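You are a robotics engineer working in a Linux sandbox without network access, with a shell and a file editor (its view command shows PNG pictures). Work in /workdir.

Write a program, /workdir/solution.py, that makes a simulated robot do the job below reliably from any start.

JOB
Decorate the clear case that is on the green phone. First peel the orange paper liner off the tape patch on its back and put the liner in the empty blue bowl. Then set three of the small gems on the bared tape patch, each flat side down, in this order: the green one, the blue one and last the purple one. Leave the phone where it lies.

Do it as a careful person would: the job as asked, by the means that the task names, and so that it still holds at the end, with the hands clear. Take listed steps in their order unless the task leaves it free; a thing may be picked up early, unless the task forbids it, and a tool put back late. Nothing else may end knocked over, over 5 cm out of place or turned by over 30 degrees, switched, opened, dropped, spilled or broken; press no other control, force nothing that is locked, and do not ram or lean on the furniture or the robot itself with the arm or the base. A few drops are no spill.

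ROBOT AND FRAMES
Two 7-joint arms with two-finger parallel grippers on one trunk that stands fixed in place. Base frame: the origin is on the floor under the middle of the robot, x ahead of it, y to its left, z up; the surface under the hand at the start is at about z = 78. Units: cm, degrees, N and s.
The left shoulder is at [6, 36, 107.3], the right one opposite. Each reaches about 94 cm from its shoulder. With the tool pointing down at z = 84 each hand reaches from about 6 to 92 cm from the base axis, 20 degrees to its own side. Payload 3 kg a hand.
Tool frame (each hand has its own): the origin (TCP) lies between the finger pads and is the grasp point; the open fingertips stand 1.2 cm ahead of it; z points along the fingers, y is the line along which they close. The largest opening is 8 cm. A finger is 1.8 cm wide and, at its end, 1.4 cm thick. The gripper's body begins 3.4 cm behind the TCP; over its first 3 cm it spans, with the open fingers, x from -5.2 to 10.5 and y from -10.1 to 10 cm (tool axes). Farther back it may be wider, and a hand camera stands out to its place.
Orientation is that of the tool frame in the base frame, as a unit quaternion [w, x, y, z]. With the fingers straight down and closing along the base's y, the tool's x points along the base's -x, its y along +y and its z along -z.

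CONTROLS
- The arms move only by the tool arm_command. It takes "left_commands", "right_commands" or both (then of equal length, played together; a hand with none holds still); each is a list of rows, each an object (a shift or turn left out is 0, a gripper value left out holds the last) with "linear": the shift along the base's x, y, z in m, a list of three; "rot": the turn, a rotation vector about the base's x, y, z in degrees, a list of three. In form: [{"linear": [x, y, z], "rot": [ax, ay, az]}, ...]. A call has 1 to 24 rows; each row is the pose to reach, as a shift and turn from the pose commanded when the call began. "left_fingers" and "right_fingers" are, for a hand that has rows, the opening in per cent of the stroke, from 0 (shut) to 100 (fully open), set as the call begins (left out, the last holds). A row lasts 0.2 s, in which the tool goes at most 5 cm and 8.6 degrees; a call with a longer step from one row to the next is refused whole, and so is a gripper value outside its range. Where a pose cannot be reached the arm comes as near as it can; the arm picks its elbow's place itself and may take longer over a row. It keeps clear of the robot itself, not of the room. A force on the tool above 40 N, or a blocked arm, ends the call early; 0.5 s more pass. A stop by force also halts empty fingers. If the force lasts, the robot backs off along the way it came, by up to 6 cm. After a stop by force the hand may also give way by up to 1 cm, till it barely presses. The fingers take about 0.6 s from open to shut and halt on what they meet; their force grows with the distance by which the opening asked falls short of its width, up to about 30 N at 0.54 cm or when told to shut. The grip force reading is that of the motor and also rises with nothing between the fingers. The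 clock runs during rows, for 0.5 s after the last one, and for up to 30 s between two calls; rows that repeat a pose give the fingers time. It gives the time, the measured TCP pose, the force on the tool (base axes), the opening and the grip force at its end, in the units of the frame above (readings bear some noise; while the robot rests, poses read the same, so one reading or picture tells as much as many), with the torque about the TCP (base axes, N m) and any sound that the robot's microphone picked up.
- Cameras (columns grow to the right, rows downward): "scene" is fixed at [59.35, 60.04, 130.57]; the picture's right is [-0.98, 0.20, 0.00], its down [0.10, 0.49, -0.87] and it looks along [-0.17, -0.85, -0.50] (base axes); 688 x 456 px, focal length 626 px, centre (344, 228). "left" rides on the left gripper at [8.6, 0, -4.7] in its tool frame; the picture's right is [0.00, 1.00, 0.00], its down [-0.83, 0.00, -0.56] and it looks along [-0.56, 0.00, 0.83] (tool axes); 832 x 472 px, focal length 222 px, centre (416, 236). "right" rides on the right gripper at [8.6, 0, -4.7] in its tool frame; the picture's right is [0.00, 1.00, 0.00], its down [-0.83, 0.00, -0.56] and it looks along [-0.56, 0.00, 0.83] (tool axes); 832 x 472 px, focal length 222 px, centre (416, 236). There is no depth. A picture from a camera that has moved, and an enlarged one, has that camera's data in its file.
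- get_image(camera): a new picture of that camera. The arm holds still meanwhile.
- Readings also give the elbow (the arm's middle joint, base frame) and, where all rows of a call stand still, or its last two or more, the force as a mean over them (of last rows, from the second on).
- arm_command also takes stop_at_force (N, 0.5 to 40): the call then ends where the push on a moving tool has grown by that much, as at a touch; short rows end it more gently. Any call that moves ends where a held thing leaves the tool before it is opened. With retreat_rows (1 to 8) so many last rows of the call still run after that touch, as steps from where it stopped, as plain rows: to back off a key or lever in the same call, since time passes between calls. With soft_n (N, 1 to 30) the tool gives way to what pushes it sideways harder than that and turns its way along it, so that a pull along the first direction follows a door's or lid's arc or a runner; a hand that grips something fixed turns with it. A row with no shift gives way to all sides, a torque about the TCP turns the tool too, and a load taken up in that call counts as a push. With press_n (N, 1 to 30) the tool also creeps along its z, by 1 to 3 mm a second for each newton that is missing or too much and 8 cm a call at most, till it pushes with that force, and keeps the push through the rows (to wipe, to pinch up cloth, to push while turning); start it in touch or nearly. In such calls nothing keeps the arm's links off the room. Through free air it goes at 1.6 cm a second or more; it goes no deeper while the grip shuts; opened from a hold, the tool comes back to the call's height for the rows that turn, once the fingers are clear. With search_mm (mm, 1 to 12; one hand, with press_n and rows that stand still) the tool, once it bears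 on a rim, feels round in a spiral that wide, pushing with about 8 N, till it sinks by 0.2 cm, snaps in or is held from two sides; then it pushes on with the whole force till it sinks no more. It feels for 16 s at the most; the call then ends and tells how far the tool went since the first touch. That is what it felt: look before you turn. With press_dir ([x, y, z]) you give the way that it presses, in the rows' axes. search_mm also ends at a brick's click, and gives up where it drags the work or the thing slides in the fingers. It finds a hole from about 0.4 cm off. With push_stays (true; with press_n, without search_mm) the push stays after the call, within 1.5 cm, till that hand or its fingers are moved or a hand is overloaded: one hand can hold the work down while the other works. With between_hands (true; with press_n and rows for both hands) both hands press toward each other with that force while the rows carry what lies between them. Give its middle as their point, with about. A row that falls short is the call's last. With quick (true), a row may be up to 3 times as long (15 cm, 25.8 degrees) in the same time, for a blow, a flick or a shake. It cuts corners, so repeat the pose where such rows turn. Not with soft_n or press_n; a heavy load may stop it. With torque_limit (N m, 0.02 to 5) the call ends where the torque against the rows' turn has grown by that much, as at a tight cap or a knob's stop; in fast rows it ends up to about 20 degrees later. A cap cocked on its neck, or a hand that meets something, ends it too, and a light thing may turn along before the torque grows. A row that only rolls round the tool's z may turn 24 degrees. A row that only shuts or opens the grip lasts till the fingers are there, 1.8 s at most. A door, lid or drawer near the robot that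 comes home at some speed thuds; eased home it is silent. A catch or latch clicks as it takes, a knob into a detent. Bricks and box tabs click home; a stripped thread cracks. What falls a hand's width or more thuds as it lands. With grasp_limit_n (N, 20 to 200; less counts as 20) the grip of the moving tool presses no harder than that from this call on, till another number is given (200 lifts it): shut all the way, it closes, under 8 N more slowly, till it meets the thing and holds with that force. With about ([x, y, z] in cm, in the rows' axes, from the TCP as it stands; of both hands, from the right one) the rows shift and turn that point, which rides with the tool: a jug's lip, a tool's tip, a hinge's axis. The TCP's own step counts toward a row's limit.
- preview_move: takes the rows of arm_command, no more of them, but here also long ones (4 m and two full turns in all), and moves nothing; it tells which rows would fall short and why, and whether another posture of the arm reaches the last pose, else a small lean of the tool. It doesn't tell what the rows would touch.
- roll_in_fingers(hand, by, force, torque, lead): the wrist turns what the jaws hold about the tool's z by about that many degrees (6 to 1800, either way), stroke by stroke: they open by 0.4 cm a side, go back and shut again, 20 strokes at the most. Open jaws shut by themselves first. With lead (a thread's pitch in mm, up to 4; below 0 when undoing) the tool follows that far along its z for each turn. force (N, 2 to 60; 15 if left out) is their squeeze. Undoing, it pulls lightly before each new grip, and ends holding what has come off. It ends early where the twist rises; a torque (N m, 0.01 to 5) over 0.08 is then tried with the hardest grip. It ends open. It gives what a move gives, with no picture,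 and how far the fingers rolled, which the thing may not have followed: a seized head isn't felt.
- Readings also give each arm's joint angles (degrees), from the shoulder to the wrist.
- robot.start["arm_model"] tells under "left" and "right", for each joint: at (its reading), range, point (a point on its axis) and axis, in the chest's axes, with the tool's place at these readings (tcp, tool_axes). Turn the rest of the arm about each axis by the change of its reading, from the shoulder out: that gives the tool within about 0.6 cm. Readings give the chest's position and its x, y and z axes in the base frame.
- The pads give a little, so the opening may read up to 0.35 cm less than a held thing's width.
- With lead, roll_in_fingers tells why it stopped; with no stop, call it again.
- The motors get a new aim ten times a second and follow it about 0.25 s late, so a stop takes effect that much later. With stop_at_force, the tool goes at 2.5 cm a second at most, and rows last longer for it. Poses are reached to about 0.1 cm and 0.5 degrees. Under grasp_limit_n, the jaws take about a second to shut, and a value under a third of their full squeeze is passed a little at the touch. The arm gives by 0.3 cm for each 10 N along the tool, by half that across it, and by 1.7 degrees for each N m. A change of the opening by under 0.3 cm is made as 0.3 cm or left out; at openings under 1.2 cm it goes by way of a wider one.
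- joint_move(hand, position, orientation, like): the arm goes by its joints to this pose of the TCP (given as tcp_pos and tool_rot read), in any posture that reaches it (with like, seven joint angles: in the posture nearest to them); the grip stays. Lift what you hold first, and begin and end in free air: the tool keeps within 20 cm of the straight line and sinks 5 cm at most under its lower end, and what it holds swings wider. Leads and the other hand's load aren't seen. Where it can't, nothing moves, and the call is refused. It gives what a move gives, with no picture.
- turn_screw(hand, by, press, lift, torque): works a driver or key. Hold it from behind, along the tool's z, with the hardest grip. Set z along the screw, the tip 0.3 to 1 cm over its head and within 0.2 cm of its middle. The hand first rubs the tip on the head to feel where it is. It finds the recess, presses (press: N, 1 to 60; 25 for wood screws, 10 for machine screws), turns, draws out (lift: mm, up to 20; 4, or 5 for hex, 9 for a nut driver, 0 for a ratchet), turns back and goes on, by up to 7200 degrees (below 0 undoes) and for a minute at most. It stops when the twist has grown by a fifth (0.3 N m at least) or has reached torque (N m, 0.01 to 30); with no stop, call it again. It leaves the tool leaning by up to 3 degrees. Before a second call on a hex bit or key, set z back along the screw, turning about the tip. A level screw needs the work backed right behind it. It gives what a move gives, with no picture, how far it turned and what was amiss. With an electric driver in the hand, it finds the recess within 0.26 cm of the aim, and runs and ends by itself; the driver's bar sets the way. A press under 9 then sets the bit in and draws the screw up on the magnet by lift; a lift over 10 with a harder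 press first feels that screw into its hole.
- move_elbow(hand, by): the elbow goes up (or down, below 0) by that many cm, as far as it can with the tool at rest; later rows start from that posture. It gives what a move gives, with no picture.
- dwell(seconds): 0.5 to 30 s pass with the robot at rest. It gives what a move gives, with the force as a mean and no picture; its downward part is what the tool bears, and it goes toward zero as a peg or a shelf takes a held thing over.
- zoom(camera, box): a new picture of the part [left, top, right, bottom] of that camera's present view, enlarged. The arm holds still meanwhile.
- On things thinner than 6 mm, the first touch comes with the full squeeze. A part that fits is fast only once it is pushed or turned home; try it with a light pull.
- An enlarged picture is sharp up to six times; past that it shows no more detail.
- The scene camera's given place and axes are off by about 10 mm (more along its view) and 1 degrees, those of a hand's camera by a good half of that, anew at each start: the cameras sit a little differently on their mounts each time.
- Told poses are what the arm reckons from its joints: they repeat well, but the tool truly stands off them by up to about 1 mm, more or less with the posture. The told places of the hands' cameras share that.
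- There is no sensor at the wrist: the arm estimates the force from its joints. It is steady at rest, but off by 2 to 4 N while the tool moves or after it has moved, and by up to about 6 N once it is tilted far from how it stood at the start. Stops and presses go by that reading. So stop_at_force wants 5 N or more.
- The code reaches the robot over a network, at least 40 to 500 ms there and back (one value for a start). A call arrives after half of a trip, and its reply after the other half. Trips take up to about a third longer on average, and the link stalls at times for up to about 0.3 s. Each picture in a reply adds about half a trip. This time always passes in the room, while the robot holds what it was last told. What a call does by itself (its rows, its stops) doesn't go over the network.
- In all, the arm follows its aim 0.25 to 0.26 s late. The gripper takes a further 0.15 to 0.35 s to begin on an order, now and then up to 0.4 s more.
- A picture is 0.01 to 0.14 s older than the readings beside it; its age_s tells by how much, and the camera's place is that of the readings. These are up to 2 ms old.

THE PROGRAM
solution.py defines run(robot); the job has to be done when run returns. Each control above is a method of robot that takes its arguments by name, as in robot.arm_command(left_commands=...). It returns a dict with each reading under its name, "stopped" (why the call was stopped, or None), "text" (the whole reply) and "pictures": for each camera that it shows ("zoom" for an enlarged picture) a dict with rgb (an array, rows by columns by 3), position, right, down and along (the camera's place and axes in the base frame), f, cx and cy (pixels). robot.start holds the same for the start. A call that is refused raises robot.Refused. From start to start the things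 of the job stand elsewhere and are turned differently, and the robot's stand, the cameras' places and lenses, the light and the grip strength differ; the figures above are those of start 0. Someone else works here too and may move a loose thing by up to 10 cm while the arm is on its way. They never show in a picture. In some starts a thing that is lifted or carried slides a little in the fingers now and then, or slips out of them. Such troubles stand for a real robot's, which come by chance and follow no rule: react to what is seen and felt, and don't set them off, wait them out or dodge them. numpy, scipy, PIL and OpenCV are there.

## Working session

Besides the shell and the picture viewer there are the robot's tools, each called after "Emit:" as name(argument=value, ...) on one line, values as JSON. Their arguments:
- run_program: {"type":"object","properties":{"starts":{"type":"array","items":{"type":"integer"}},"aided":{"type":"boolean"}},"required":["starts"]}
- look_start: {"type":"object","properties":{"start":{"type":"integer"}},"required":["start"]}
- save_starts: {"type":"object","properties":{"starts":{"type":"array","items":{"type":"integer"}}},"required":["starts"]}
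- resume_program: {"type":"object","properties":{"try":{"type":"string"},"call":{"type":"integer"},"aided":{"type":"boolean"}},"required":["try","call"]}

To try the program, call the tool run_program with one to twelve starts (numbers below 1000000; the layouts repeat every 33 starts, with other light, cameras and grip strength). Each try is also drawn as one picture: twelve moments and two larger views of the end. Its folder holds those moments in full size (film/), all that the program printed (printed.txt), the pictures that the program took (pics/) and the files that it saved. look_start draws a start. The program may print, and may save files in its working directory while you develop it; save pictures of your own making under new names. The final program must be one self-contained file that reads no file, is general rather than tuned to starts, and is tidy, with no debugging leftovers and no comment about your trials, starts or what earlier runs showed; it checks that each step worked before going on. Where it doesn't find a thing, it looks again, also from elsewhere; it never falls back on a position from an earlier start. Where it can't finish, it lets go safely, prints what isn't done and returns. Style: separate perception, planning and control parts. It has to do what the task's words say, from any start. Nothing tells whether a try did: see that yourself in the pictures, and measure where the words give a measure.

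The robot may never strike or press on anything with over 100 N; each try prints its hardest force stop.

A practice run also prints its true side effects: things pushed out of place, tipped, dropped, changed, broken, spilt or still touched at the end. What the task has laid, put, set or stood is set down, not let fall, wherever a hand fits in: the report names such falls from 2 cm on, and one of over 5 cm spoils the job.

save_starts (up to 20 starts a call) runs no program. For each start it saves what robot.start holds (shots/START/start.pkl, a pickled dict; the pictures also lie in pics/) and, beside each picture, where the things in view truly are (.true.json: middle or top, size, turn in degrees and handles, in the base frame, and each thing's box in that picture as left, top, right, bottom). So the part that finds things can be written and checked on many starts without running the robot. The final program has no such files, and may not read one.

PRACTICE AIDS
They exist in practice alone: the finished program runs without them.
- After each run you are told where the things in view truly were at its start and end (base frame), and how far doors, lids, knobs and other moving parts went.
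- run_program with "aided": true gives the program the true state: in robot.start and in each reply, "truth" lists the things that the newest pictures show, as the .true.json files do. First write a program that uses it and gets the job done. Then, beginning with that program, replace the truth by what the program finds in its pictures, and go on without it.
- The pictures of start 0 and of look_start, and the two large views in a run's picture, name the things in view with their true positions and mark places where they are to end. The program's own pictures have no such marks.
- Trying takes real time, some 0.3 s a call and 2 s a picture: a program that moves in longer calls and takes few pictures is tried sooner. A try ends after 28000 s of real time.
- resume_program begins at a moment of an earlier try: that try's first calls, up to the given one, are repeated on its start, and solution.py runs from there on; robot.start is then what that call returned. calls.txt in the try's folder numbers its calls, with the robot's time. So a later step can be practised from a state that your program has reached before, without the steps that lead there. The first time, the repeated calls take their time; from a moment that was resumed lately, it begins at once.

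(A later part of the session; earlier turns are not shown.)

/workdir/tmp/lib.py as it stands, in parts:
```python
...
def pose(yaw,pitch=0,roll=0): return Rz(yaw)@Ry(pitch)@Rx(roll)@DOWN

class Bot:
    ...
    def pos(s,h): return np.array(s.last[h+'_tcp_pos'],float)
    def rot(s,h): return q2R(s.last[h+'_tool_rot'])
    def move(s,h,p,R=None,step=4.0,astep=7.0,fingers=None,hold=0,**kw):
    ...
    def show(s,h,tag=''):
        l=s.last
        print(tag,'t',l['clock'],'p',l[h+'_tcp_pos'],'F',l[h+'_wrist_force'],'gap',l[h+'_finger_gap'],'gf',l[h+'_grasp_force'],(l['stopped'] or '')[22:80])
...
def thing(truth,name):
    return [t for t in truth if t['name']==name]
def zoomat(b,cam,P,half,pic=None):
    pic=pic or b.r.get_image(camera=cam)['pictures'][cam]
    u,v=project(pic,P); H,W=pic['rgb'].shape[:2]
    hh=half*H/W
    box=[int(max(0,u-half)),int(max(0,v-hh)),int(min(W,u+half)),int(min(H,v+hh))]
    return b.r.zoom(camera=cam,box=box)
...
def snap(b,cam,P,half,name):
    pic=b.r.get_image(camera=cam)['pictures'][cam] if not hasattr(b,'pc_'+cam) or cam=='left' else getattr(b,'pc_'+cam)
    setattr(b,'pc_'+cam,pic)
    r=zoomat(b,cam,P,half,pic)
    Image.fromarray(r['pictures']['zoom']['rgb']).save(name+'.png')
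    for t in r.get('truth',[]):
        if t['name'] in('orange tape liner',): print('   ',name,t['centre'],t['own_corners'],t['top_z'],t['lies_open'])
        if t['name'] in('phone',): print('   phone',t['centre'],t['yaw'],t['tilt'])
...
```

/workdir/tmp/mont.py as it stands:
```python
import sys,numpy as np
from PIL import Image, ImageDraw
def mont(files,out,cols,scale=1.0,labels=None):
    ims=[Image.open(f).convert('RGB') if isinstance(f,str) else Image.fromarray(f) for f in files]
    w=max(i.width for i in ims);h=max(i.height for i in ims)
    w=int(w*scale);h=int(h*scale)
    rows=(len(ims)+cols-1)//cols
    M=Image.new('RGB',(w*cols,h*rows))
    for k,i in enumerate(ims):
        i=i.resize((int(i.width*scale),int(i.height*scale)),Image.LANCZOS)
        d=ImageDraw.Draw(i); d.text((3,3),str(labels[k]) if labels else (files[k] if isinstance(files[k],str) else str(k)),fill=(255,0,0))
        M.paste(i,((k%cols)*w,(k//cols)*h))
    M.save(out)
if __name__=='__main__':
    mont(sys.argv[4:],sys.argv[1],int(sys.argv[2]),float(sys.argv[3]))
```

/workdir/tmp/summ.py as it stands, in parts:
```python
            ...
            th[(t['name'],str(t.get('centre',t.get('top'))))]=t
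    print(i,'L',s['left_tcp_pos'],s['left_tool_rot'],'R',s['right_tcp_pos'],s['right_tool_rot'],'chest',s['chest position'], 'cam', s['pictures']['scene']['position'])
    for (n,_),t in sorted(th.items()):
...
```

View /workdir/tmp/m.png

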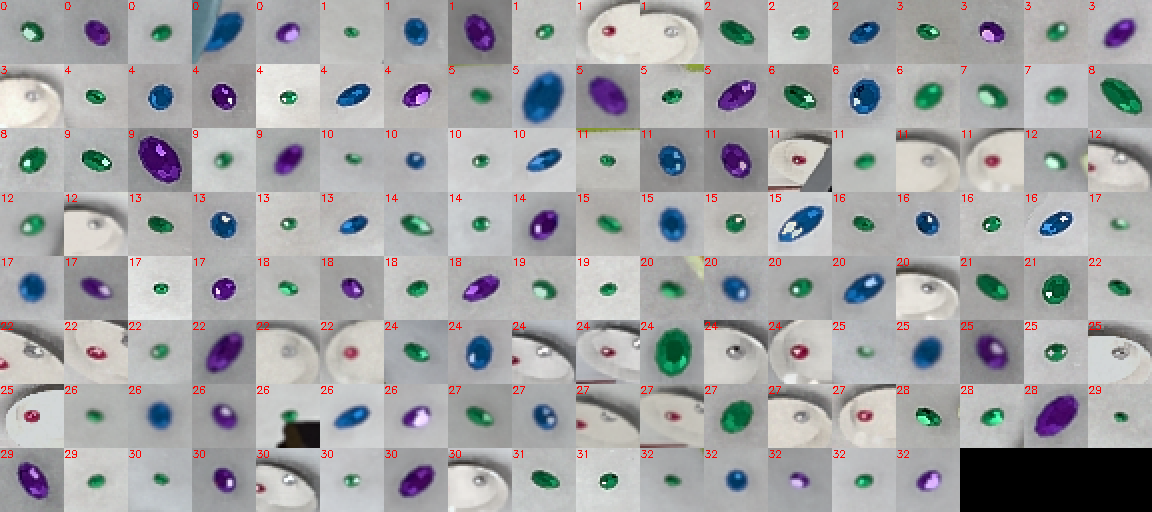

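View /workdir/shots/4/pics/000_left.png

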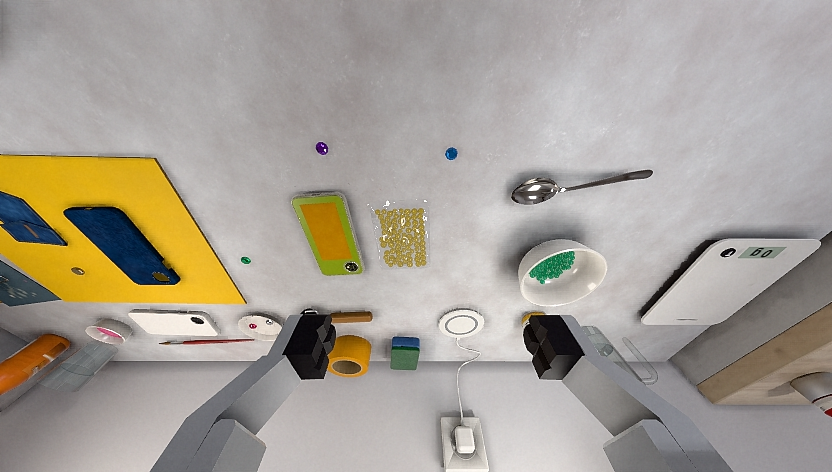

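```bash
cd /workdir && cat > tmp/col.py <<'E'
import json,pickle,numpy as np,cv2
def project(pic,P):
    d=np.asarray(P,float)-pic['position']; z=d@pic['along']
    return np.stack([pic['cx']+pic['f']*(d@pic['right'])/z,pic['cy']+pic['f']*(d@pic['down'])/z],-1)
tiles=[];tb=[];S={}
for s in range(33):
    st=pickle.load(open(f'shots/{s}/start.pkl','rb'))
    for cam in ('left','right'):
        pic=st['pictures'][cam]; rgb=pic['rgb']
        T=json.load(open(f'shots/{s}/pics/000_{cam}.true.json'))['things']
        f=rgb.astype(np.float32); mx=f.max(2); mn=f.min(2)
        g=(mx>90)&(mx<245)&((mx-mn)<0.25*mx); w=np.median(f[g],0)
        bal=np.clip(f*(170/w),0,255).astype(np.uint8); hsv=cv2.cvtColor(bal,cv2.COLOR_RGB2HSV)
        for t in T:
            if 'box' not in t: continue
            l,tp,r,b=t['box']
            if t['name'] in('orange tape liner','soaking bowl') and r-l>20 and b-tp>20:
                c=bal[max(0,tp-15):b+15,max(0,l-15):r+15]
                tile=cv2.resize(c,(80,80),interpolation=cv2.INTER_AREA).copy(); cv2.putText(tile,str(s),(0,9),0,.33,(255,0,0)); (tiles if t['name'][0]=='o' else tb).append(tile)
                u=(l+r)//2; v=(tp+b)//2
                S.setdefault(t['name'],[]).append(np.median(hsv[v-3:v+4,u-3:u+4].reshape(-1,3),0))
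            if t['name']=='flat-back gem':
                c=hsv[tp:b+1,l:r+1].reshape(-1,3); c=c[c[:,1]>90]
                if len(c)>8:
                    m=np.median(c,0); S.setdefault('gem%d'%(np.digitize(m[0],[50,88,122,155])),[]).append(m)
for k,v in S.items(): print(k,len(v),np.min(v,0),np.percentile(v,10,0),np.median(v,0),np.max(v,0))
n=15; tiles+=tb
while len(tiles)%n: tiles.append(np.zeros((80,80,3),np.uint8))
im=np.vstack([np.hstack(tiles[i:i+n]) for i in range(0,len(tiles),n)])
cv2.imwrite('tmp/m.png',im[...,::-1])
E
python3 tmp/col.py
```

```text
orange tape liner 66 [ 20. 227. 152.] [ 20.  235.5 161. ] [ 21.  247.  175.5] [ 21. 255. 202.]
soaking bowl 34 [95. 70. 74.] [96.  86.8 83.6] [ 97.  106.5 112.5] [ 98. 177. 154.]
gem1 63 [ 71. 106.  84.] [ 74.  143.4  94. ] [ 75. 175. 109.] [ 77.  243.  139.5]
gem3 30 [135. 139.  88.] [136.   155.9   95.45] [137.   191.25 108.  ] [139. 232. 126.]
gem2 29 [103. 153. 100.] [104.  191.7 107.8] [104. 211. 120.] [106.  239.5 145. ]
gem4 10 [171.  128.5 108. ] [171.9 133.9 120.6] [173.   137.25 137.  ] [174.5 152.  155.5]
```

View /workdir/tmp/m.png

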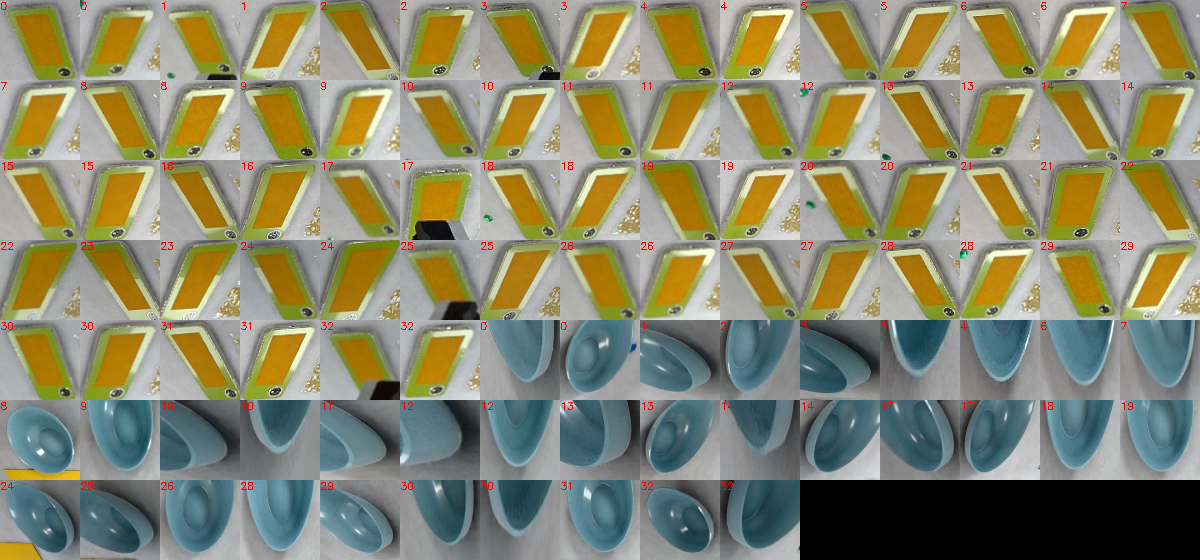

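```bash
cd /workdir && ls runs | grep 016; tail -n 12 runs/016_start0/calls.txt | cut -c1-220; sed -n '/^def run/,$p' runs/016_start0/solution.py; ls runs/016_start0
```

```text
016_start0
016_start2
016_start4
016_start5
29 49.4 s arm_command
30 49.6 s zoom
31 51.2 s arm_command
32 52.9 s arm_command
33 55.2 s arm_command
34 55.4 s get_image
35 55.7 s zoom
36 58.5 s arm_command
37 61.3 s arm_command
38 64.2 s arm_command
39 64.4 s get_image
40 64.7 s zoom
def run(robot):
    b=Bot(robot)
    L=thing(robot.start['truth'],'orange tape liner')[0]
    C=np.array(L['own_corners']); c=C.mean(0)
    u=np.array([np.cos(np.radians(4.3)),np.sin(np.radians(4.3)),0]); v=np.array([-u[1],u[0],0])
    key=round(robot.start['left_tcp_pos'][0])
    du,liftat,fwd={60:(1.5,None,0),64:(2.4,None,0),52:(0.65,44,1.5),61:(1.5,44,0.8)}[key]
    k=0; H='right'
    g=c+(du-5.25)*u
    b.move('left',[70,32,97],pose(-90,-30))
    b.move('left',c+[4,23,9],pose(-90,-30))
    b.move(H,g+[0,0,8],pose(4),fingers=76)
    b.move(H,g+[0,0,1.7])
    b.move(H,g+[0,0,0.5],step=0.05,stop_at_force=5); b.show(H,'touch')
    b.move(H,b.cmd[H][0],hold=4,press_n=4)
    for op in range(72,-1,-4):
        b.move(H,b.cmd[H][0],hold=3,press_n=4,fingers=op)
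        if op>=48: b.show(H,f'op{op}')
        if op in (56,44,20,0): snap(b,H,b.pos(H),170,f'a{k:02d}');k+=1
        if op==liftat:
            b.move(H,b.cmd[H][0]+[0,0,0.3],step=0.1)
            b.move(H,b.cmd[H][0]+fwd*u,step=0.3)
            snap(b,H,b.pos(H),170,f'a{k:02d}');k+=1
            b.move(H,b.cmd[H][0],hold=4,fingers=0); b.show(H,'shut')
            snap(b,H,b.pos(H),170,f'a{k:02d}');k+=1
            break
    p=b.cmd[H][0]
    for j,(du,dz) in enumerate(((0,1),(1,2.5),(3,4.5),(5,7),(7,10),(8,14))):
        b.move(H,p+du*u+[0,0,dz],step=0.4); b.show(H,'peel')
        if j in (2,5): snap(b,'left',c+[0,0,5],160,f'a{k:02d}');k+=1
a00.png
a01.png
a02.png
a03.png
a04.png
a05.png
calls.txt
film
film.png
pics
printed.txt
solution.py
```

```bash
cd /workdir && cat > tmp/e1.py <<'E'
def rep(b,tag,cam='scene'):
    r=b.r.get_image(camera=cam); Image.fromarray(r['pictures'][cam]['rgb']).save(tag+'.png')
    for t in thing(r['truth'],'orange tape liner'): print(tag,t['centre'],t['own_corners'],t['top_z'],t['lies_open'])
    return r
def run(robot):
    robot.start=robot.dwell(seconds=0.5) if 'right_tcp_pos' not in robot.start else robot.start
    b=Bot(robot); H='right'
    bowl=np.array([41.3,-10.8,78]); c=np.array([68.6,-0.1,79.0])
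    b.show(H,'start')
    b.move('left',[60,35,100],pose(0))
    r=b.r.arm_command(left_commands=[{'linear':[0.04*k,0,0]} for k in range(1,12)]); print(r['left_tcp_pos'],r['text'][-330:])
    r=b.r.arm_command(left_commands=[{'linear':[-0.04*k,0,0]} for k in range(1,3)]); print(r['left_tcp_pos'])
    b.last=r; b.cmd['left']=(b.pos('left'),b.rot('left'))
    b.move('left',[45,30,100],pose(0))
    u=np.array([1.,0.07,0])
    b.move(H,bowl-2.5*u+[0,0,16]); b.show(H,'over'); rep(b,'b0'); rep(b,'b1',H)
    b.move(H,bowl-2.5*u+[0,0,3.6],step=0.5,stop_at_force=5); b.show(H,'down'); rep(b,'b2'); rep(b,'b3',H)
    for f in (20,40,60):
        b.move(H,b.cmd[H][0],hold=4,fingers=f); b.show(H,'open'); rep(b,'b4_%d'%f,H)
    b.move(H,bowl-2.5*u+[0,0,16],step=1); rep(b,'b5'); rep(b,'b6',H)
    rep(b,'b7','left')
E
cat tmp/lib.py tmp/e1.py > solution.py
```

```text
(no output)
```

Emit:
resume_program(try="016_start0", call=38, aided=true)

```text
start 0: the program ran to its end; ended at 101 s after 21 calls; force stops 0; side effects: none; picture: runs/022_start0/film.png
truly, at the start (base frame, cm): orange tape liner middle [68.6, -0.1, 79.0], its own corners [[63.1, 2.1, 79.0], [63.5, -3.0, 79.0], [74.0, -2.2, 79.0], [73.6, 2.9, 79.0]], 100% lying open; soaking bowl middle [41.3, -10.8, 81.0], turned 66.0 degrees; flat-back gem middle [61.7, -8.4, 78.2], turned 21.0 degrees; taped case back top [68.7, 0.0, 79.0], turned -86.0 degrees; flat-back gem middle [39.6, 1.8, 78.2], turned 6.0 degrees; flat-back gem middle [55.6, -4.5, 78.2], turned -76.0 degrees; water bead pouch middle [69.7, 11.4, 78.6]; clear phone case middle [69.9, 0.1, 78.5], turned -86.0 degrees; phone middle [69.9, 0.1, 78.5], turned -86.0 degrees; denim phone case middle [72.0, -33.5, 78.9], turned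 -89.0 degrees; spoon middle [60.5, 36.0, 78.9], turned -82.0 degrees; yellow backdrop board middle [71.5, -38.5, 78.2], turned -91.0 degrees; denim pocket middle [67.2, -46.1, 78.6], its own corners [[63.0, -42.6, 78.5], [62.3, -48.6, 78.5], [67.2, -49.8, 78.8], [68.1, -42.6, 78.7]], 77% lying open; bead bowl middle [74.0, 36.0, 80.8], turned -90.0 degrees; brass jeans button middle [77.0, -46.5, 78.6], turned -90.0 degrees; rubber hand roller middle [90.1, -2.1, 78.8], turned -86.0 degrees
truly, at the end (base frame, cm): orange tape liner middle [41.2, -10.8, 80.4], its own corners [[36.6, -10.9, 79.9], [36.9, -13.0, 82.5], [45.8, -12.8, 80.6], [45.2, -7.7, 80.5]], 73% lying open; soaking bowl middle [41.3, -10.8, 81.0], turned 67.0 degrees; flat-back gem middle [61.7, -8.4, 78.2], turned 21.0 degrees; taped case back top [68.7, 0.4, 79.0], turned -87.0 degrees; flat-back gem middle [39.6, 1.8, 78.2], turned 6.0 degrees; flat-back gem middle [55.6, -4.5, 78.2], turned -76.0 degrees; spoon middle [60.5, 36.0, 78.9], turned -82.0 degrees; bead bowl middle [74.0, 36.0, 80.8], turned -90.0 degrees; clear phone case middle [69.9, 0.5, 78.5], turned -87.0 degrees; phone middle [69.9, 0.5, 78.5], turned -87.0 degrees; water bead pouch middle [69.7, 11.4, 78.6]; denim phone case middle [72.0, -33.5, 78.9], turned -89.0 degrees
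truly, parts that move: kitchen scale tare button slides from 0 (shut) to 2 (open) mm: -0 at the start, -0 to -0 on the way, -0 at the end; rubber roll turns from 0 (shut) to 360 (open) degrees: 0 at the start, 0 to 0 on the way, 0 at the end
start t 64.2 p [72.86, 0.28, 94.16] F [0.8, -1.4, -0.8] gap 0.15 gf 30.4 
[85.48, 35.03, 99.95] e: [0.15, 0.14, 0.04]
right_finger_gap: 0.15
right_grasp_force: 29.8
right_joint angles: [22.3, 47.5, 9.6, 66.6, -7.7, 66.4, 27.9]
right_elbow: [32.1, -23.77, 122.61]
left joints allow a turn about the tool's z of: [210.0, -120.0]
chest position: [0.01, 0.0, 107.29]
chest axes: [[1.0, 0.0, 0.0], [0.0, 1.0, 0.0], [0.0, 0.0, 1.0]]
[77.55, 35.0, 99.91]
over t 79.1 p [38.88, -10.93, 94.02] F [0.4, -1.7, -0.3] gap 0.15 gf 30.4 
b0 [42.9, -10.3, 92.8] [[38.5, -11.0, 92.8], [39.0, -12.3, 95.8], [47.7, -12.0, 92.0], [46.9, -7.0, 91.7]] 95.8 0.71
b1 [42.9, -10.3, 92.8] [[38.5, -11.0, 92.8], [39.0, -12.3, 95.8], [47.7, -12.0, 92.0], [46.9, -7.0, 91.7]] 95.8 0.71
down t 87.3 p [38.81, -11.02, 81.58] F [0.0, -1.3, 1.3] gap 0.15 gf 29.9 
b2 [42.7, -10.4, 81.0] [[38.5, -11.0, 80.4], [38.9, -12.4, 83.4], [46.4, -12.4, 82.2], [45.4, -7.3, 82.3]] 83.4 0.6
b3 [42.7, -10.4, 81.0] [[38.4, -11.0, 80.4], [38.9, -12.4, 83.4], [46.4, -12.4, 82.2], [45.4, -7.3, 82.3]] 83.4 0.6
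open t 90.4 p [38.81, -11.02, 81.59] F [0.0, -1.2, 1.3] gap 1.56 gf 0.2 
b4_20 [41.8, -11.0, 80.8] [[37.5, -11.7, 79.4], [37.1, -12.5, 82.6], [46.3, -12.4, 82.7], [45.5, -7.7, 80.8]] 82.7 0.63
open t 93.0 p [38.81, -11.02, 81.59] F [0.2, -1.2, 1.4] gap 3.15 gf 0.0 
b4_40 [41.2, -11.3, 80.5] [[36.7, -12.1, 80.2], [37.3, -13.5, 83.2], [46.1, -12.6, 80.8], [44.7, -7.7, 80.1]] 83.2 0.69
open t 95.8 p [38.81, -11.01, 81.6] F [0.2, -0.9, 1.4] gap 4.75 gf 0.0 
b4_60 [41.2, -11.6, 80.4] [[36.7, -12.6, 80.2], [37.4, -14.0, 83.1], [46.1, -12.6, 80.8], [44.4, -7.8, 79.8]] 83.1 0.69
b5 [41.2, -10.8, 80.4] [[36.6, -10.9, 79.9], [36.9, -13.0, 82.5], [45.8, -12.8, 80.6], [45.2, -7.7, 80.5]] 82.5 0.73
b6 [41.2, -10.8, 80.4] [[36.6, -10.9, 79.9], [36.9, -13.0, 82.5], [45.8, -12.8, 80.6], [45.2, -7.7, 80.5]] 82.5 0.73
b7 [41.2, -10.8, 80.4] [[36.6, -10.9, 79.9], [36.9, -13.0, 82.5], [45.8, -12.8, 80.6], [45.2, -7.7, 80.5]] 82.5 0.73
```

```bash
cd /workdir && d=runs/022_start0; python3 tmp/mont.py tmp/m.png 3 0.6 $d/b1.png $d/b3.png $d/b4_40.png $d/b4_60.png $d/b6.png $d/b5.png
```

```text
(no output)
```

View /workdir/tmp/m.png

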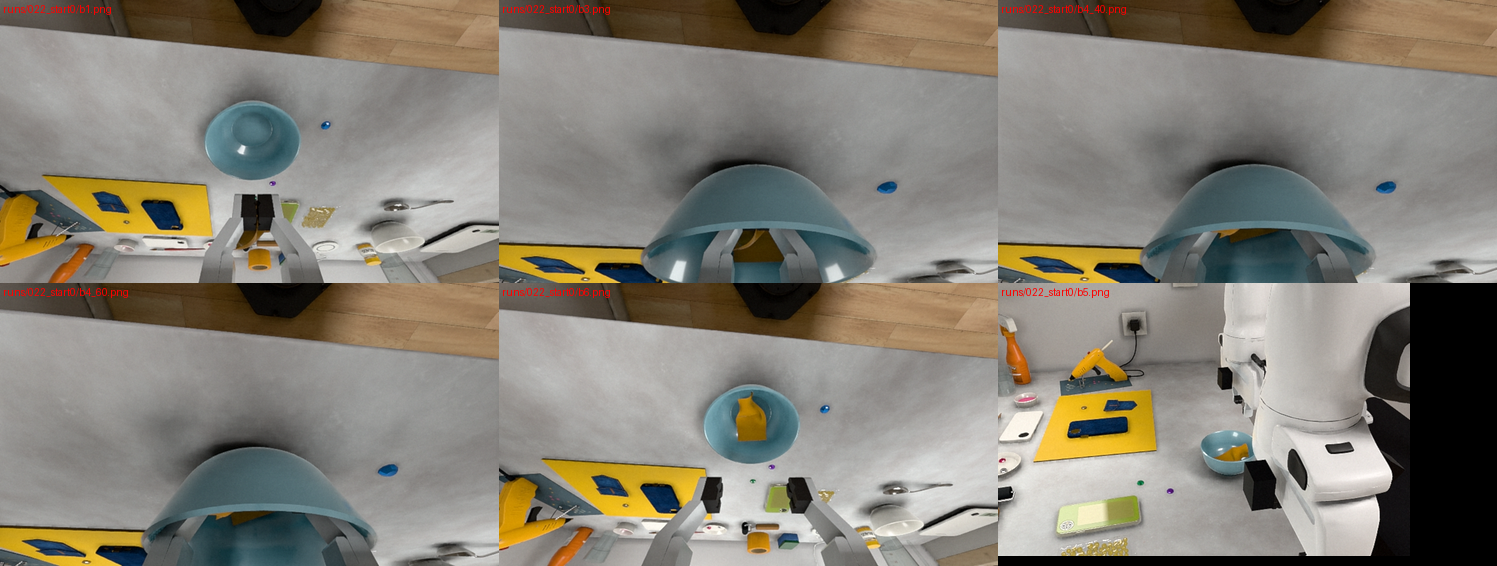

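```bash
cd /workdir
cat > tmp/lay2.py <<'E'
import json,glob,numpy as np
for s in range(33):
    T={}
    for f in glob.glob(f'shots/{s}/pics/*.true.json'):
        for t in json.load(open(f))['things']:
            c=t.get('centre') or t.get('top'); T[(t['name'],tuple(c))]=t
    L=[np.array(k[1]) for k in T if k[0]=='orange tape liner'][0]
    B=[np.array(k[1]) for k in T if k[0]=='soaking bowl']
    G=[np.array(k[1]) for k in T if k[0]=='flat-back gem' and k[1][2]<78.4]
    print(s,L[:2],B[0][:2] if B else None,[(tuple(float(x) for x in g[:2]),round(float(np.linalg.norm((g-B[0])[:2])),1) if B else None,round(float(min(np.hypot(g[0]-6,g[1]-36),np.hypot(g[0]-6,g[1]+36))))) for g in G])
E
python3 tmp/lay2.py
cat > tmp/e1.py <<'E'
def run(robot):
    b=Bot(robot)
    b.move('right',[55,-12,92],pose(90),fingers=25)
    b.move('left',[55,18,96],pose(-90,-45))
    Image.fromarray(robot.get_image(camera='left')['pictures']['left']['rgb'][::-1,::-1]).save('a0.png')
    b.move('right',[55,-12,92],pose(0))
    r=robot.get_image(camera='left'); pic=r['pictures']['left']
    import pickle; pickle.dump((pic,b.pos('right'),b.rot('right')),open('h.pkl','wb'))
    r=zoomat(b,'left',b.pos('right')+[0,0,4],110,pic); pickle.dump((r['pictures']['zoom'],b.pos('right'),b.rot('right')),open('z.pkl','wb'))
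    Image.fromarray(r['pictures']['zoom']['rgb'][::-1,::-1]).save('a1.png')
    print(robot.preview_move(right_commands=[{'linear':[0.3,0,-0.1]},{'linear':[0.1,0,-0.1]}]))
    print(robot.preview_move(right_commands=[{'linear':[0.1,0,-0.1],'rot':[0,0,-130]}]))
    print(robot.preview_move(right_commands=[{'linear':[0.1,0,-0.1],'rot':[0,0,30]}]))
E
cat tmp/lib.py tmp/e1.py > solution.py
```

```text
0 [68.6 -0.1] [ 41.3 -10.8] [((61.7, -8.4), 20.5, 62), ((39.6, 1.8), 12.7, 48), ((55.6, -4.5), 15.6, 59)]
1 [63.6  9.9] [ 37.6 -10.4] [((73.8, -0.1), 37.6, 77), ((36.6, 27.0), 37.4, 32), ((30.3, 18.0), 29.3, 30)]
2 [63.6 -0.1] [36.2 -4.7] [((65.1, -13.8), 30.3, 63), ((50.4, 15.4), 24.6, 49), ((34.4, 6.6), 11.4, 41)]
3 [63.6  9.9] [40.5 -4.5] [((63.5, 0.2), 23.5, 68), ((26.8, 23.1), 30.8, 24), ((52.3, 12.9), 21.0, 52)]
4 [63.6 -0.1] [ 32.6 -28.6] [((69.8, -16.1), 39.2, 67), ((51.7, 18.1), 50.5, 49), ((51.1, 1.6), 35.4, 57)]
5 [63.6  4.9] [ 37.1 -28.2] [((76.3, 3.3), 50.3, 78), ((48.8, 36.5), 65.7, 43), ((53.6, 5.7), 37.7, 56)]
6 [73.6  4.9] [ 46.8 -30.2] [((62.0, -7.9), 27.0, 63), ((53.3, 31.5), 62.0, 48), ((43.4, 18.2), 48.5, 41)]
7 [68.6 -0.1] [ 41.2 -35.7] [((67.0, -10.3), 36.2, 66), ((50.5, 23.2), 59.6, 46), ((32.7, 0.5), 37.2, 44)]
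8 [63.6 -0.1] [ 43.9 -38.8] [((48.4, -11.9), 27.3, 49), ((41.0, 20.1), 59.0, 38), ((26.4, 2.6), 44.9, 39)]
9 [63.6  4.9] [ 40.1 -32.1] [((59.4, -11.2), 28.4, 59), ((35.9, 17.5), 49.8, 35), ((42.0, 3.0), 35.2, 49)]
10 [68.6  4.9] [40. -7.] [((79.9, -7.7), 39.9, 79), ((59.5, 25.4), 37.8, 55), ((36.3, 9.7), 17.1, 40)]
11 [63.6  4.9] [ 40.5 -19.8] [((77.4, 3.7), 43.7, 78), ((44.8, 11.9), 32.0, 46), ((41.5, 8.6), 28.4, 45)]
12 [58.6  4.9] [ 32.9 -14.6] [((53.6, -1.7), 24.4, 59), ((29.9, 14.0), 28.8, 32), ((21.8, 4.4), 22.0, 35)]
13 [68.6 -0.1] [47.5 -1.3] [((76.8, -13.3), 31.7, 74), ((62.1, 21.9), 27.4, 58), ((35.2, -8.9), 14.5, 40)]
14 [58.6  4.9] [38.9 11.2] [((62.4, -10.2), 31.8, 62), ((24.5, 19.8), 16.8, 25), ((42.0, 0.0), 11.6, 51)]
15 [63.6  9.9] [ 31.4 -12.4] [((63.6, -4.4), 33.2, 66), ((46.4, 30.7), 45.6, 41), ((37.2, 2.7), 16.2, 46)]
16 [63.6  4.9] [ 38.8 -25.8] [((75.3, -5.3), 41.9, 76), ((60.1, 23.3), 53.5, 56), ((41.9, 19.3), 45.2, 40)]
17 [68.6  9.9] [38.9 14.8] [((79.7, -3.1), 44.6, 81), ((45.7, 41.0), 27.1, 40), ((52.9, 1.7), 19.2, 58)]
18 [68.6 -0.1] [ 45.1 -26.1] [((72.8, -9.4), 32.3, 72), ((31.5, 10.6), 39.1, 36), ((58.9, 6.8), 35.7, 60)]
19 [63.6 -0.1] [ 38.7 -33.4] [((72.4, -9.6), 41.3, 71), ((31.4, 2.3), 36.4, 42), ((33.7, -1.2), 32.6, 44)]
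20 [58.6  4.9] [ 25.8 -11.4] [((59.8, -2.3), 35.2, 63), ((48.5, 15.2), 35.0, 47), ((24.8, 4.5), 15.9, 37)]
21 [68.6 -0.1] [40.1  0.9] [((55.1, -7.3), 17.1, 57), ((43.3, 23.3), 22.6, 39), ((36.6, 13.5), 13.1, 38)]
22 [58.6 -0.1] [34.3 -7.2] [((73.1, -12.3), 39.1, 71), ((24.2, 20.9), 29.9, 24), ((48.6, 2.2), 17.1, 54)]
23 [58.6  4.9] [ 35.7 -24.9] [((37.5, -4.0), 21.0, 45), ((31.1, 35.2), 60.3, 25), ((29.4, 7.9), 33.4, 37)]
24 [58.6  4.9] [42.  -2.6] [((53.4, -11.3), 14.3, 53), ((37.9, 31.9), 34.7, 32), ((29.4, 3.1), 13.8, 40)]
25 [68.6  9.9] [45.7 -2. ] [((78.3, -4.7), 32.7, 79), ((44.5, 42.8), 44.8, 39), ((43.1, 16.7), 18.9, 42)]
26 [63.6  4.9] [ 38. -18.] [((75.6, -3.4), 40.3, 77), ((51.1, 20.4), 40.6, 48), ((53.3, 6.4), 28.8, 56)]
27 [63.6  4.9] [34.6 -1.3] [((56.7, -3.6), 22.2, 60), ((49.9, 25.8), 31.1, 45), ((28.8, 9.0), 11.8, 35)]
28 [68.6  4.9] [ 39.9 -25.7] [((63.9, -2.5), 33.4, 67), ((42.1, 35.0), 60.7, 36), ((43.0, -1.0), 24.9, 51)]
29 [63.6 -0.1] [ 38.7 -18.5] [((75.9, -11.3), 37.9, 74), ((27.4, 19.3), 39.5, 27), ((32.1, -2.1), 17.7, 43)]
30 [58.6  4.9] [33.2  0.5] [((72.7, -9.7), 40.8, 72), ((21.8, 17.2), 20.2, 25), ((44.7, 11.9), 16.2, 46)]
31 [68.6 -0.1] [ 47.1 -31. ] [((71.0, -14.4), 29.1, 68), ((47.0, 28.5), 59.5, 42), ((36.5, -3.1), 29.8, 45)]
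32 [68.6  4.9] [38.4  7.7] [((68.9, -4.3), 32.8, 70), ((44.5, 25.8), 19.1, 40), ((56.6, 1.5), 19.2, 61)]
```

Emit:
run_program(starts=[0], aided=true)

```text
start 0: the program ran to its end; ended at 12 s after 9 calls; force stops 0; side effects: none; picture: runs/023_start0/film.png
truly, at the start (base frame, cm): orange tape liner middle [68.6, -0.1, 79.0], its own corners [[63.1, 2.1, 79.0], [63.5, -3.0, 79.0], [74.0, -2.2, 79.0], [73.6, 2.9, 79.0]], 100% lying open; soaking bowl middle [41.3, -10.8, 81.0], turned 66.0 degrees; flat-back gem middle [61.7, -8.4, 78.2], turned 21.0 degrees; taped case back top [68.7, 0.0, 79.0], turned -86.0 degrees; flat-back gem middle [39.6, 1.8, 78.2], turned 6.0 degrees; flat-back gem middle [55.6, -4.5, 78.2], turned -76.0 degrees; water bead pouch middle [69.7, 11.4, 78.6]; clear phone case middle [69.9, 0.1, 78.5], turned -86.0 degrees; phone middle [69.9, 0.1, 78.5], turned -86.0 degrees; denim phone case middle [72.0, -33.5, 78.9], turned -89.0 degrees; spoon middle [60.5, 36.0, 78.9], turned -82.0 degrees; yellow backdrop board middle [71.5, -38.5, 78.2], turned -91.0 degrees; denim pocket middle [67.2, -46.1, 78.6], its own corners [[63.0, -42.6, 78.5], [62.3, -48.6, 78.5], [67.2, -49.8, 78.8], [68.1, -42.6, 78.7]], 77% lying open; bead bowl middle [74.0, 36.0, 80.8], turned -90.0 degrees; brass jeans button middle [77.0, -46.5, 78.6], turned -90.0 degrees; rubber hand roller middle [90.1, -2.1, 78.8], turned -86.0 degrees
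truly, at the end (base frame, cm): orange tape liner middle [68.6, -0.1, 79.0], its own corners [[63.1, 2.1, 79.0], [63.5, -3.0, 79.0], [74.0, -2.2, 79.0], [73.6, 2.9, 79.0]], 100% lying open; soaking bowl middle [41.3, -10.8, 81.0], turned 66.0 degrees; flat-back gem middle [61.7, -8.4, 78.2], turned 21.0 degrees; taped case back top [68.7, 0.0, 79.0], turned -86.0 degrees; flat-back gem middle [39.6, 1.8, 78.2], turned 6.0 degrees; flat-back gem middle [55.6, -4.5, 78.2], turned -76.0 degrees; clear phone case middle [69.9, 0.1, 78.5], turned -86.0 degrees; phone middle [69.9, 0.1, 78.5], turned -86.0 degrees; spoon middle [60.5, 36.0, 78.9], turned -82.0 degrees; water bead pouch middle [69.7, 11.4, 78.6]; denim phone case middle [72.0, -33.5, 78.9], turned -89.0 degrees; bead bowl middle [74.0, 36.0, 80.8], turned -90.0 degrees; yellow backdrop board middle [71.5, -38.5, 78.2], turned -91.0 degrees; rubber roll middle [90.5, -8.5, 79.3], turned to 0.0 degrees (shut 0.0, open 360.0); denim pocket middle [67.2, -46.1, 78.6], its own corners [[63.0, -42.6, 78.5], [62.3, -48.6, 78.5], [67.2, -49.8, 78.8], [68.1, -42.6, 78.7]], 77% lying open; rubber hand roller middle [90.1, -2.1, 78.8], turned -86.0 degrees
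truly, parts that move: rubber roll turns from 0 (shut) to 360 (open) degrees: 0 at the start, 0 to 0 on the way, 0 at the end
entre': [68.6, -0.1, 79.0], 'corners': [[74.0, -2.2, 79.0], [73.6, 2.9, 79.0], [63.1, 2.1, 79.0], [63.5, -3.0, 79.0]], 'top_z': 79.0, 'own_corners': [[63.1, 2.1, 79.0], [63.5, -3.0, 79.0], [74.0, -2.2, 79.0], [73.6, 2.9, 79.0]], 'lies_open': 1.0}, {'name': 'soaking bowl', 'centre': [41.3, -10.8, 81.0], 'size': [13.2, 12.9, 5.9], 'yaw': 66.0, 'tilt': 0, 'foot_top_z': [78.0, 83.9]}, {'name': 'flat-back gem', 'centre': [61.7, -8.4, 78.2], 'size': [1.6, 1.5, 0.5], 'yaw': 21.0, 'tilt': 0, 'foot_top_z': [78.0, 78.5]}, {'name': 'taped case back', 'top': [68.7, 0.0, 79.0], 'size': [7.8, 12.4], 'yaw': -86.0}, {'name': 'flat-back gem', 'centre': [39.6, 1.8, 78.2], 'size': [1.6, 1.5, 0.5], 'yaw': 6.0, 'tilt': 0, 'foot_top_z': [78.0, 78.5]}, {'name': 'flat-back gem', 'centre': [55.6, -4.5, 78.2], 'size': [1.6, 1.5, 0.5], 'yaw': -76.0, 'tilt': 0, 'foot_top_z': [78.0, 78.5]}, {'name': 'clear phone case', 'centre': [69.9, 0.1, 78.5], 'size': [7.9, 15.6, 1.0], 'yaw': -86.0, 'tilt': 0, 'foot_top_z': [78.0, 79.0]}, {'name': 'phone', 'centre': [69.9, 0.1, 78.5], 'size': [7.5, 15.2, 0.9], 'yaw': -86.0, 'tilt': 0, 'foot_top_z': [78.1, 79.0]}, {'name': 'spoon', 'centre': [60.5, 36.0, 78.9], 'size': [18.9, 3.9, 1.8], 'yaw': -82.0, 'tilt': 0, 'foot_top_z': [78.0, 79.8], 'handles': [[60.1, 38.6, 78.8]]}, {'name': 'water bead pouch', 'centre': [69.7, 11.4, 78.6], 'corners': [[76.5, 7.4, 78.6], [76.0, 16.2, 78.6], [62.7, 15.4, 78.6], [63.2, 6.7, 78.6]], 'top_z': 79.2}, {'name': 'denim phone case', 'centre': [72.0, -33.5, 78.9], 'size': [7.9, 15.6, 1.0], 'yaw': -89.0, 'tilt': 0, 'foot_top_z': [78.4, 79.4]}, {'name': 'bead bowl', 'centre': [74.0, 36.0, 80.8], 'size': [12.4,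 12.1, 5.6], 'yaw': -90.0, 'tilt': 0, 'foot_top_z': [78.0, 83.6]}, {'name': 'yellow backdrop board', 'centre': [71.5, -38.5, 78.2], 'size': [36.0, 29.0, 0.4], 'yaw': -91.0, 'tilt': 0, 'foot_top_z': [78.0, 78.4]}, {'name': 'rubber roll', 'centre': [90.5, -8.5, 79.3], 'moves': 'turns', 'axis': [1.0, 0.07, 0.0], 'pivot': [90.5, -8.5, 79.3], 'now': 0.0, 'shut_open': [0.0, 360.0]}, {'name': 'denim pocket', 'centre': [67.2, -46.1, 78.6], 'corners': [[71.1, -43.2, 78.8], [63.0, -42.6, 78.5], [62.3, -48.6, 78.5], [70.3, -50.0, 78.8]], 'top_z': 78.8, 'own_corners': [[63.0, -42.6, 78.5], [62.3, -48.6, 78.5], [67.2, -49.8, 78.8], [68.1, -42.6, 78.7]], 'lies_open': 0.77}, {'name': 'rubber hand roller', 'centre': [90.1, -2.1, 78.8], 'size': [13.2, 6.6, 1.6], 'yaw': -86.0, 'tilt': 0, 'foot_top_z': [78.0, 79.6]}], 'pictures': {}}
```

```bash
cd /workdir && d=runs/023_start0; sed "s/'truth'.*//" $d/printed.txt | cut -c1-900; cat > tmp/h.py <<'E'
import pickle,numpy as np,cv2,sys
sys.path.insert(0,'tmp')
from lib import project
pic,p,R=pickle.load(open('runs/023_start0/z.pkl','rb'))
im=pic['rgb'][...,::-1].copy()
for x in range(-6,12,1):
    for z in range(-1,10):
        u,v=project(pic,p+R@[x,0,-z]); cv2.circle(im,(int(u),int(v)),2 if x and z else 4,(0,0,255) if x%5 else (0,200,0),-1)
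cv2.imwrite('tmp/m0.png',im[::-1,::-1])
E
python3 tmp/h.py; python3 tmp/mont.py tmp/m.png 2 0.9 $d/a0.png tmp/m0.png
```

```text
{'stopped': None, 'text': 'right hand would fall short: row 1 (row 1: the arm is stretched; short by 2.1 cm and 0.0 degrees; another posture of the arm reaches the last pose)', 'right hand would fall short': 'row 1 (row 1: the arm is stretched; short by 2.1 cm and 0.0 degrees; another posture of the arm reaches the last pose)', 
{'stopped': None, 'text': 'every row is in reach', 'every row is in reach': '', 
{'stopped': None, 'text': 'every row is in reach', 'every row is in reach': '', 
```

View /workdir/tmp/m.png

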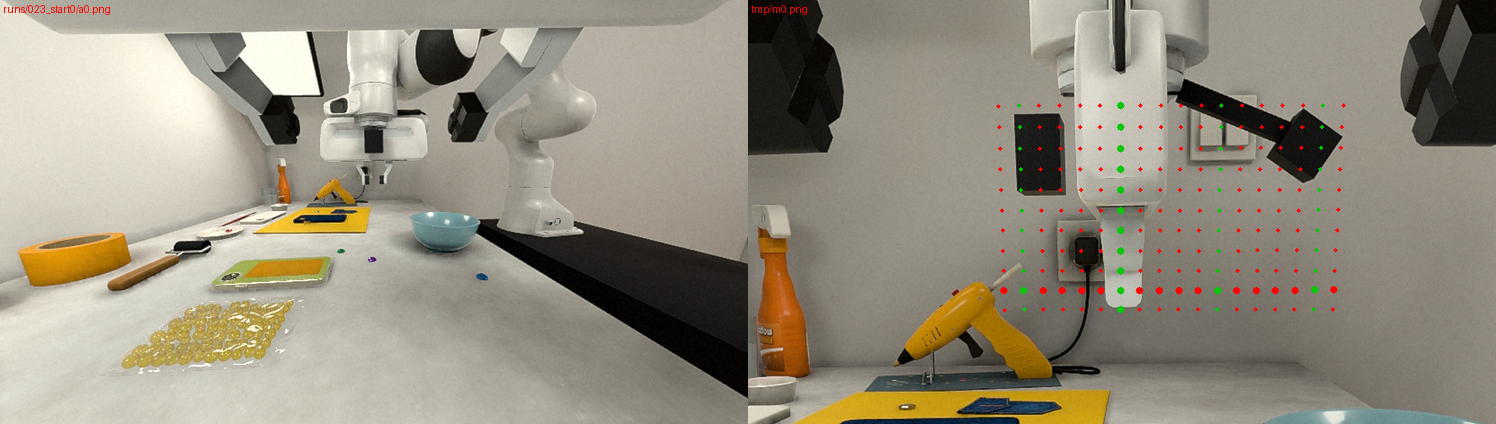

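```bash
cd /workdir
cat > tmp/e1.py <<'E'
def run(robot):
    b=Bot(robot)
    out=open('log.txt','w')
    b.move('right',[40,-42,103],pose(0)); b.move('left',[45,25,98],pose(0))
    def pv(H,p,yaw):
        p0,R0=b.cmd[H]
        y0=np.degrees(np.arctan2(-R0[1,0],-R0[0,0]))
        rows=[{'linear':[float(x) for x in (np.array([p[0],p[1],z])-p0)/100],'rot':[0,0,float(yaw-y0)]} for z in (90,79.25)]
        t=robot.preview_move(**{H+'_commands':rows})['text']
        return 'ok' if t.startswith('every') else t[28:150]
    P=[(26.8,23.1),(21.8,17.2),(31.1,35.2),(30.3,18),(37.9,31.9),(21.8,4.4),(24.2,20.9),(20,30)]
    for p in P:
        rad=np.degrees(np.arctan2(p[1]-36,p[0]-6))
        print('left',p,[(d,pv('left',p,rad+d)) for d in (-120,0,70)],file=out)
    b.move('left',[40,48,103],pose(0)); b.show('left'); b.move('right',[45,-5,98],pose(30))
    for p in P:
        rad=np.degrees(np.arctan2(p[1]+36,p[0]-6))
        print('right',p,[(d,pv('right',p,rad+d)) for d in (-70,0,)],file=out)
    b.move('right',[40,-42,103],pose(0))
    b.move('left',[26.8,23.1,92],pose(-30)); b.show('left');b.move('left',[26.8,23.1,81],pose(-30)); b.show('left'); print(b.last['left_joint angles'])
    b.move('left',[66,3,82],pose(0)); b.show('left'); print(b.last['left_joint angles'])
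E
cat tmp/lib.py tmp/e1.py > solution.py
```

```text
(no output)
```

Emit:
run_program(starts=[4], aided=true)

```text
start 4: the program ran to its end; ended at 23 s after 48 calls; force stops 0; side effects: none; picture: runs/024_start4/film.png
truly, at the start (base frame, cm): orange tape liner middle [63.6, -0.1, 79.0], its own corners [[58.1, 2.1, 79.0], [58.5, -3.0, 79.0], [69.0, -2.2, 79.0], [68.6, 2.9, 79.0]], 100% lying open; soaking bowl middle [32.6, -28.6, 81.0], turned 129.0 degrees; flat-back gem middle [69.8, -16.1, 78.2], turned -142.0 degrees; taped case back top [63.7, 0.0, 79.0], turned -86.0 degrees; flat-back gem middle [51.7, 18.1, 78.2], turned -60.0 degrees; flat-back gem middle [51.1, 1.6, 78.2], turned 74.0 degrees; water bead pouch middle [64.7, 11.4, 78.6]; denim phone case middle [67.0, -33.5, 78.9], turned -89.0 degrees; clear phone case middle [64.9, 0.1, 78.5], turned -86.0 degrees; phone middle [64.9, 0.1, 78.5], turned -86.0 degrees; spoon middle [55.5, 36.0, 78.9], turned -82.0 degrees; yellow backdrop board middle [66.5, -38.5, 78.2], turned -91.0 degrees; denim pocket middle [62.2, -46.1, 78.6], its own corners [[58.0, -42.6, 78.5], [57.3, -48.6, 78.5], [62.2, -49.8, 78.8], [63.1, -42.6, 78.7]], 77% lying open; bead bowl middle [69.0, 36.0, 80.8], turned -90.0 degrees; brass jeans button middle [72.0, -46.5, 78.6], turned -90.0 degrees; rubber hand roller middle [85.1, -2.1, 78.8], turned -86.0 degrees
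truly, at the end (base frame, cm): orange tape liner middle [63.6, -0.1, 79.0], its own corners [[58.1, 2.1, 79.0], [58.5, -3.0, 79.0], [69.0, -2.2, 79.0], [68.6, 2.9, 79.0]], 100% lying open; soaking bowl middle [32.6, -28.6, 81.0], turned 129.0 degrees; flat-back gem middle [69.8, -16.1, 78.2], turned -142.0 degrees; taped case back top [63.7, 0.0, 79.0], turned -86.0 degrees; flat-back gem middle [51.7, 18.1, 78.2], turned -60.0 degrees; flat-back gem middle [51.1, 1.6, 78.2], turned 74.0 degrees; clear phone case middle [64.9, 0.1, 78.5], turned -86.0 degrees; phone middle [64.9, 0.1, 78.5], turned -86.0 degrees; water bead pouch middle [64.7, 11.4, 78.6]; rubber hand roller middle [85.1, -2.1, 78.8], turned -86.0 degrees; rubber roll middle [85.5, -8.5, 79.3], turned to 0.0 degrees (shut 0.0, open 360.0); charging pad middle [88.0, 23.5, 78.4], turned -90.0 degrees; flat-back gem middle [87.1, -18.1, 78.6], turned -39.0 degrees; spoon middle [55.5, 36.0, 78.9], turned -82.0 degrees; double-sided tape roll middle [97.5, -2.0, 80.5], turned -90.0 degrees; gem dish middle [88.5, -20.0, 78.7], turned -90.0 degrees
truly, parts that move: loaded glue stick slides from 0 (shut) to 46 (open) mm: 0 at the start, 0 to 0 on the way, 0 at the end; kitchen scale tare button slides from 0 (shut) to 2 (open) mm: -0 at the start, -0 to -0 on the way, -0 at the end; glue gun switch slides from 0 (shut) to 8 (open) mm: -0 at the start, -0 to -0 on the way, -0 at the end; rubber roll turns from 0 (shut) to 360 (open) degrees: 0 at the start, 0 to 0 on the way, 0 at the end
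 t 7.7 p [39.97, 48.08, 103.03] F [1.2, -0.8, 0.5] gap 7.99 gf 0.0 
  NOTE ['left hand out of reach, approached as far as the arm can: row 8 (row 8: joint 2, 4 at its end (1 is at the shoulder); short by 2.9 cm and 3.0 degrees)']
 t 19.1 p [28.26, 25.37, 93.04] F [0.3, -1.5, -0.3] gap 7.99 gf 0.1 
  NOTE ['left hand out of reach, approached as far as the arm can: row 1 (row 1: joint 2, 4 at its end (1 is at the shoulder); short by 2.1 cm and 1.0 degrees)']
 t 19.9 p [28.33, 25.07, 92.15] F [0.1, -0.5, 0.9] gap 7.99 gf 0.1 
[-31.1, -98.6, 76.5, 173.7, 77.1, 100.4, -52.2]
 t 23.1 p [65.97, 3.01, 82.02] F [1.2, -0.5, -0.2] gap 7.99 gf 0.1 
[-98.4, -84.2, 100.8, 89.0, 83.8, 79.4, -6.4]
```

```bash
cd /workdir && cat runs/024_start4/log.txt
```

```text
left (26.8, 23.1) [(-120, 'row 1, 2 (row 1: joint 2, 4 at its end (1 is at the shoulder); short by 1.2 cm and 8.0 degrees; another posture of the arm'), (0, 'row 1, 2 (row 1: joint 2, 4 at its end (1 is at the shoulder); short by 1.2 cm and 2.0 degrees; another posture of the arm'), (70, 'row 1, 2 (row 1: joint 2, 4 at its end (1 is at the shoulder); short by 1.2 cm and 2.0 degrees; another posture of the arm')]
left (21.8, 17.2) [(-120, 'row 1, 2 (row 1: joint 2, 4 at its end (1 is at the shoulder); short by 1.8 cm and 11.0 degrees; another posture of the ar'), (0, 'row 1, 2 (row 1: joint 2, 4 at its end (1 is at the shoulder); short by 1.9 cm and 4.0 degrees; another posture of the arm'), (70, 'row 1, 2 (row 1: joint 2, 4 at its end (1 is at the shoulder); short by 1.9 cm and 1.0 degrees; another posture of the arm')]
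left (31.1, 35.2) [(-120, 'row 1, 2 (row 1: joint 2, 4 at its end (1 is at the shoulder); short by 0.4 cm and 2.0 degrees; another posture of the arm'), (0, 'row 1, 2 (row 1: joint 4 at its end (1 is at the shoulder); short by 0.7 cm and 0.0 degrees; another posture of the arm re'), (70, 'row 1, 2 (row 1: joint 2, 4 at its end (1 is at the shoulder); short by 0.4 cm and 1.0 degrees; another posture of the arm')]
left (30.3, 18) [(-120, 'ok'), (0, 'ok'), (70, 'ok')]
left (37.9, 31.9) [(-120, 'ok'), (0, 'ok'), (70, 'ok')]
left (21.8, 4.4) [(-120, 'ok'), (0, 'ok'), (70, 'ok')]
left (24.2, 20.9) [(-120, 'row 1, 2 (row 1: joint 2, 4 at its end (1 is at the shoulder); short by 2.5 cm and 16.0 degrees; another posture of the ar'), (0, 'row 1, 2 (row 1: joint 2, 4 at its end (1 is at the shoulder); short by 2.4 cm and 4.0 degrees; another posture of the arm'), (70, 'row 1, 2 (row 1: joint 2, 4 at its end (1 is at the shoulder); short by 2.4 cm and 3.0 degrees; another posture of the arm')]
left (20, 30) [(-120, 'row 1, 2 (row 1: joint 2, 4 at its end (1 is at the shoulder); short by 10.1 cm and 54.0 degrees; no clear posture reaches'), (0, 'row 1, 2 (row 1: joint 2, 4 at its end (1 is at the shoulder); short by 10.1 cm and 9.0 degrees; no clear posture reaches '), (70, 'row 1, 2 (row 1: joint 2, 4 at its end (1 is at the shoulder); short by 10.1 cm and 18.0 degrees; no clear posture reaches')]
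right (26.8, 23.1) [(-70, 'ok'), (0, 'ok')]
right (21.8, 17.2) [(-70, 'ok'), (0, 'ok')]
right (31.1, 35.2) [(-70, 'ok'), (0, 'ok')]
right (30.3, 18) [(-70, 'ok'), (0, 'ok')]
right (37.9, 31.9) [(-70, 'ok'), (0, 'ok')]
right (21.8, 4.4) [(-70, 'ok'), (0, 'ok')]
right (24.2, 20.9) [(-70, 'ok'), (0, 'ok')]
right (20, 30) [(-70, ' row 1, 2 (row 1: the arm would meet the other arm; short by 1.2 cm and 1.0 degrees; no clear posture reaches the last pos'), (0, ' row 1, 2 (row 1: the arm would meet the other arm; short by 1.2 cm and 1.0 degrees; no clear posture reaches the last pos')]
```

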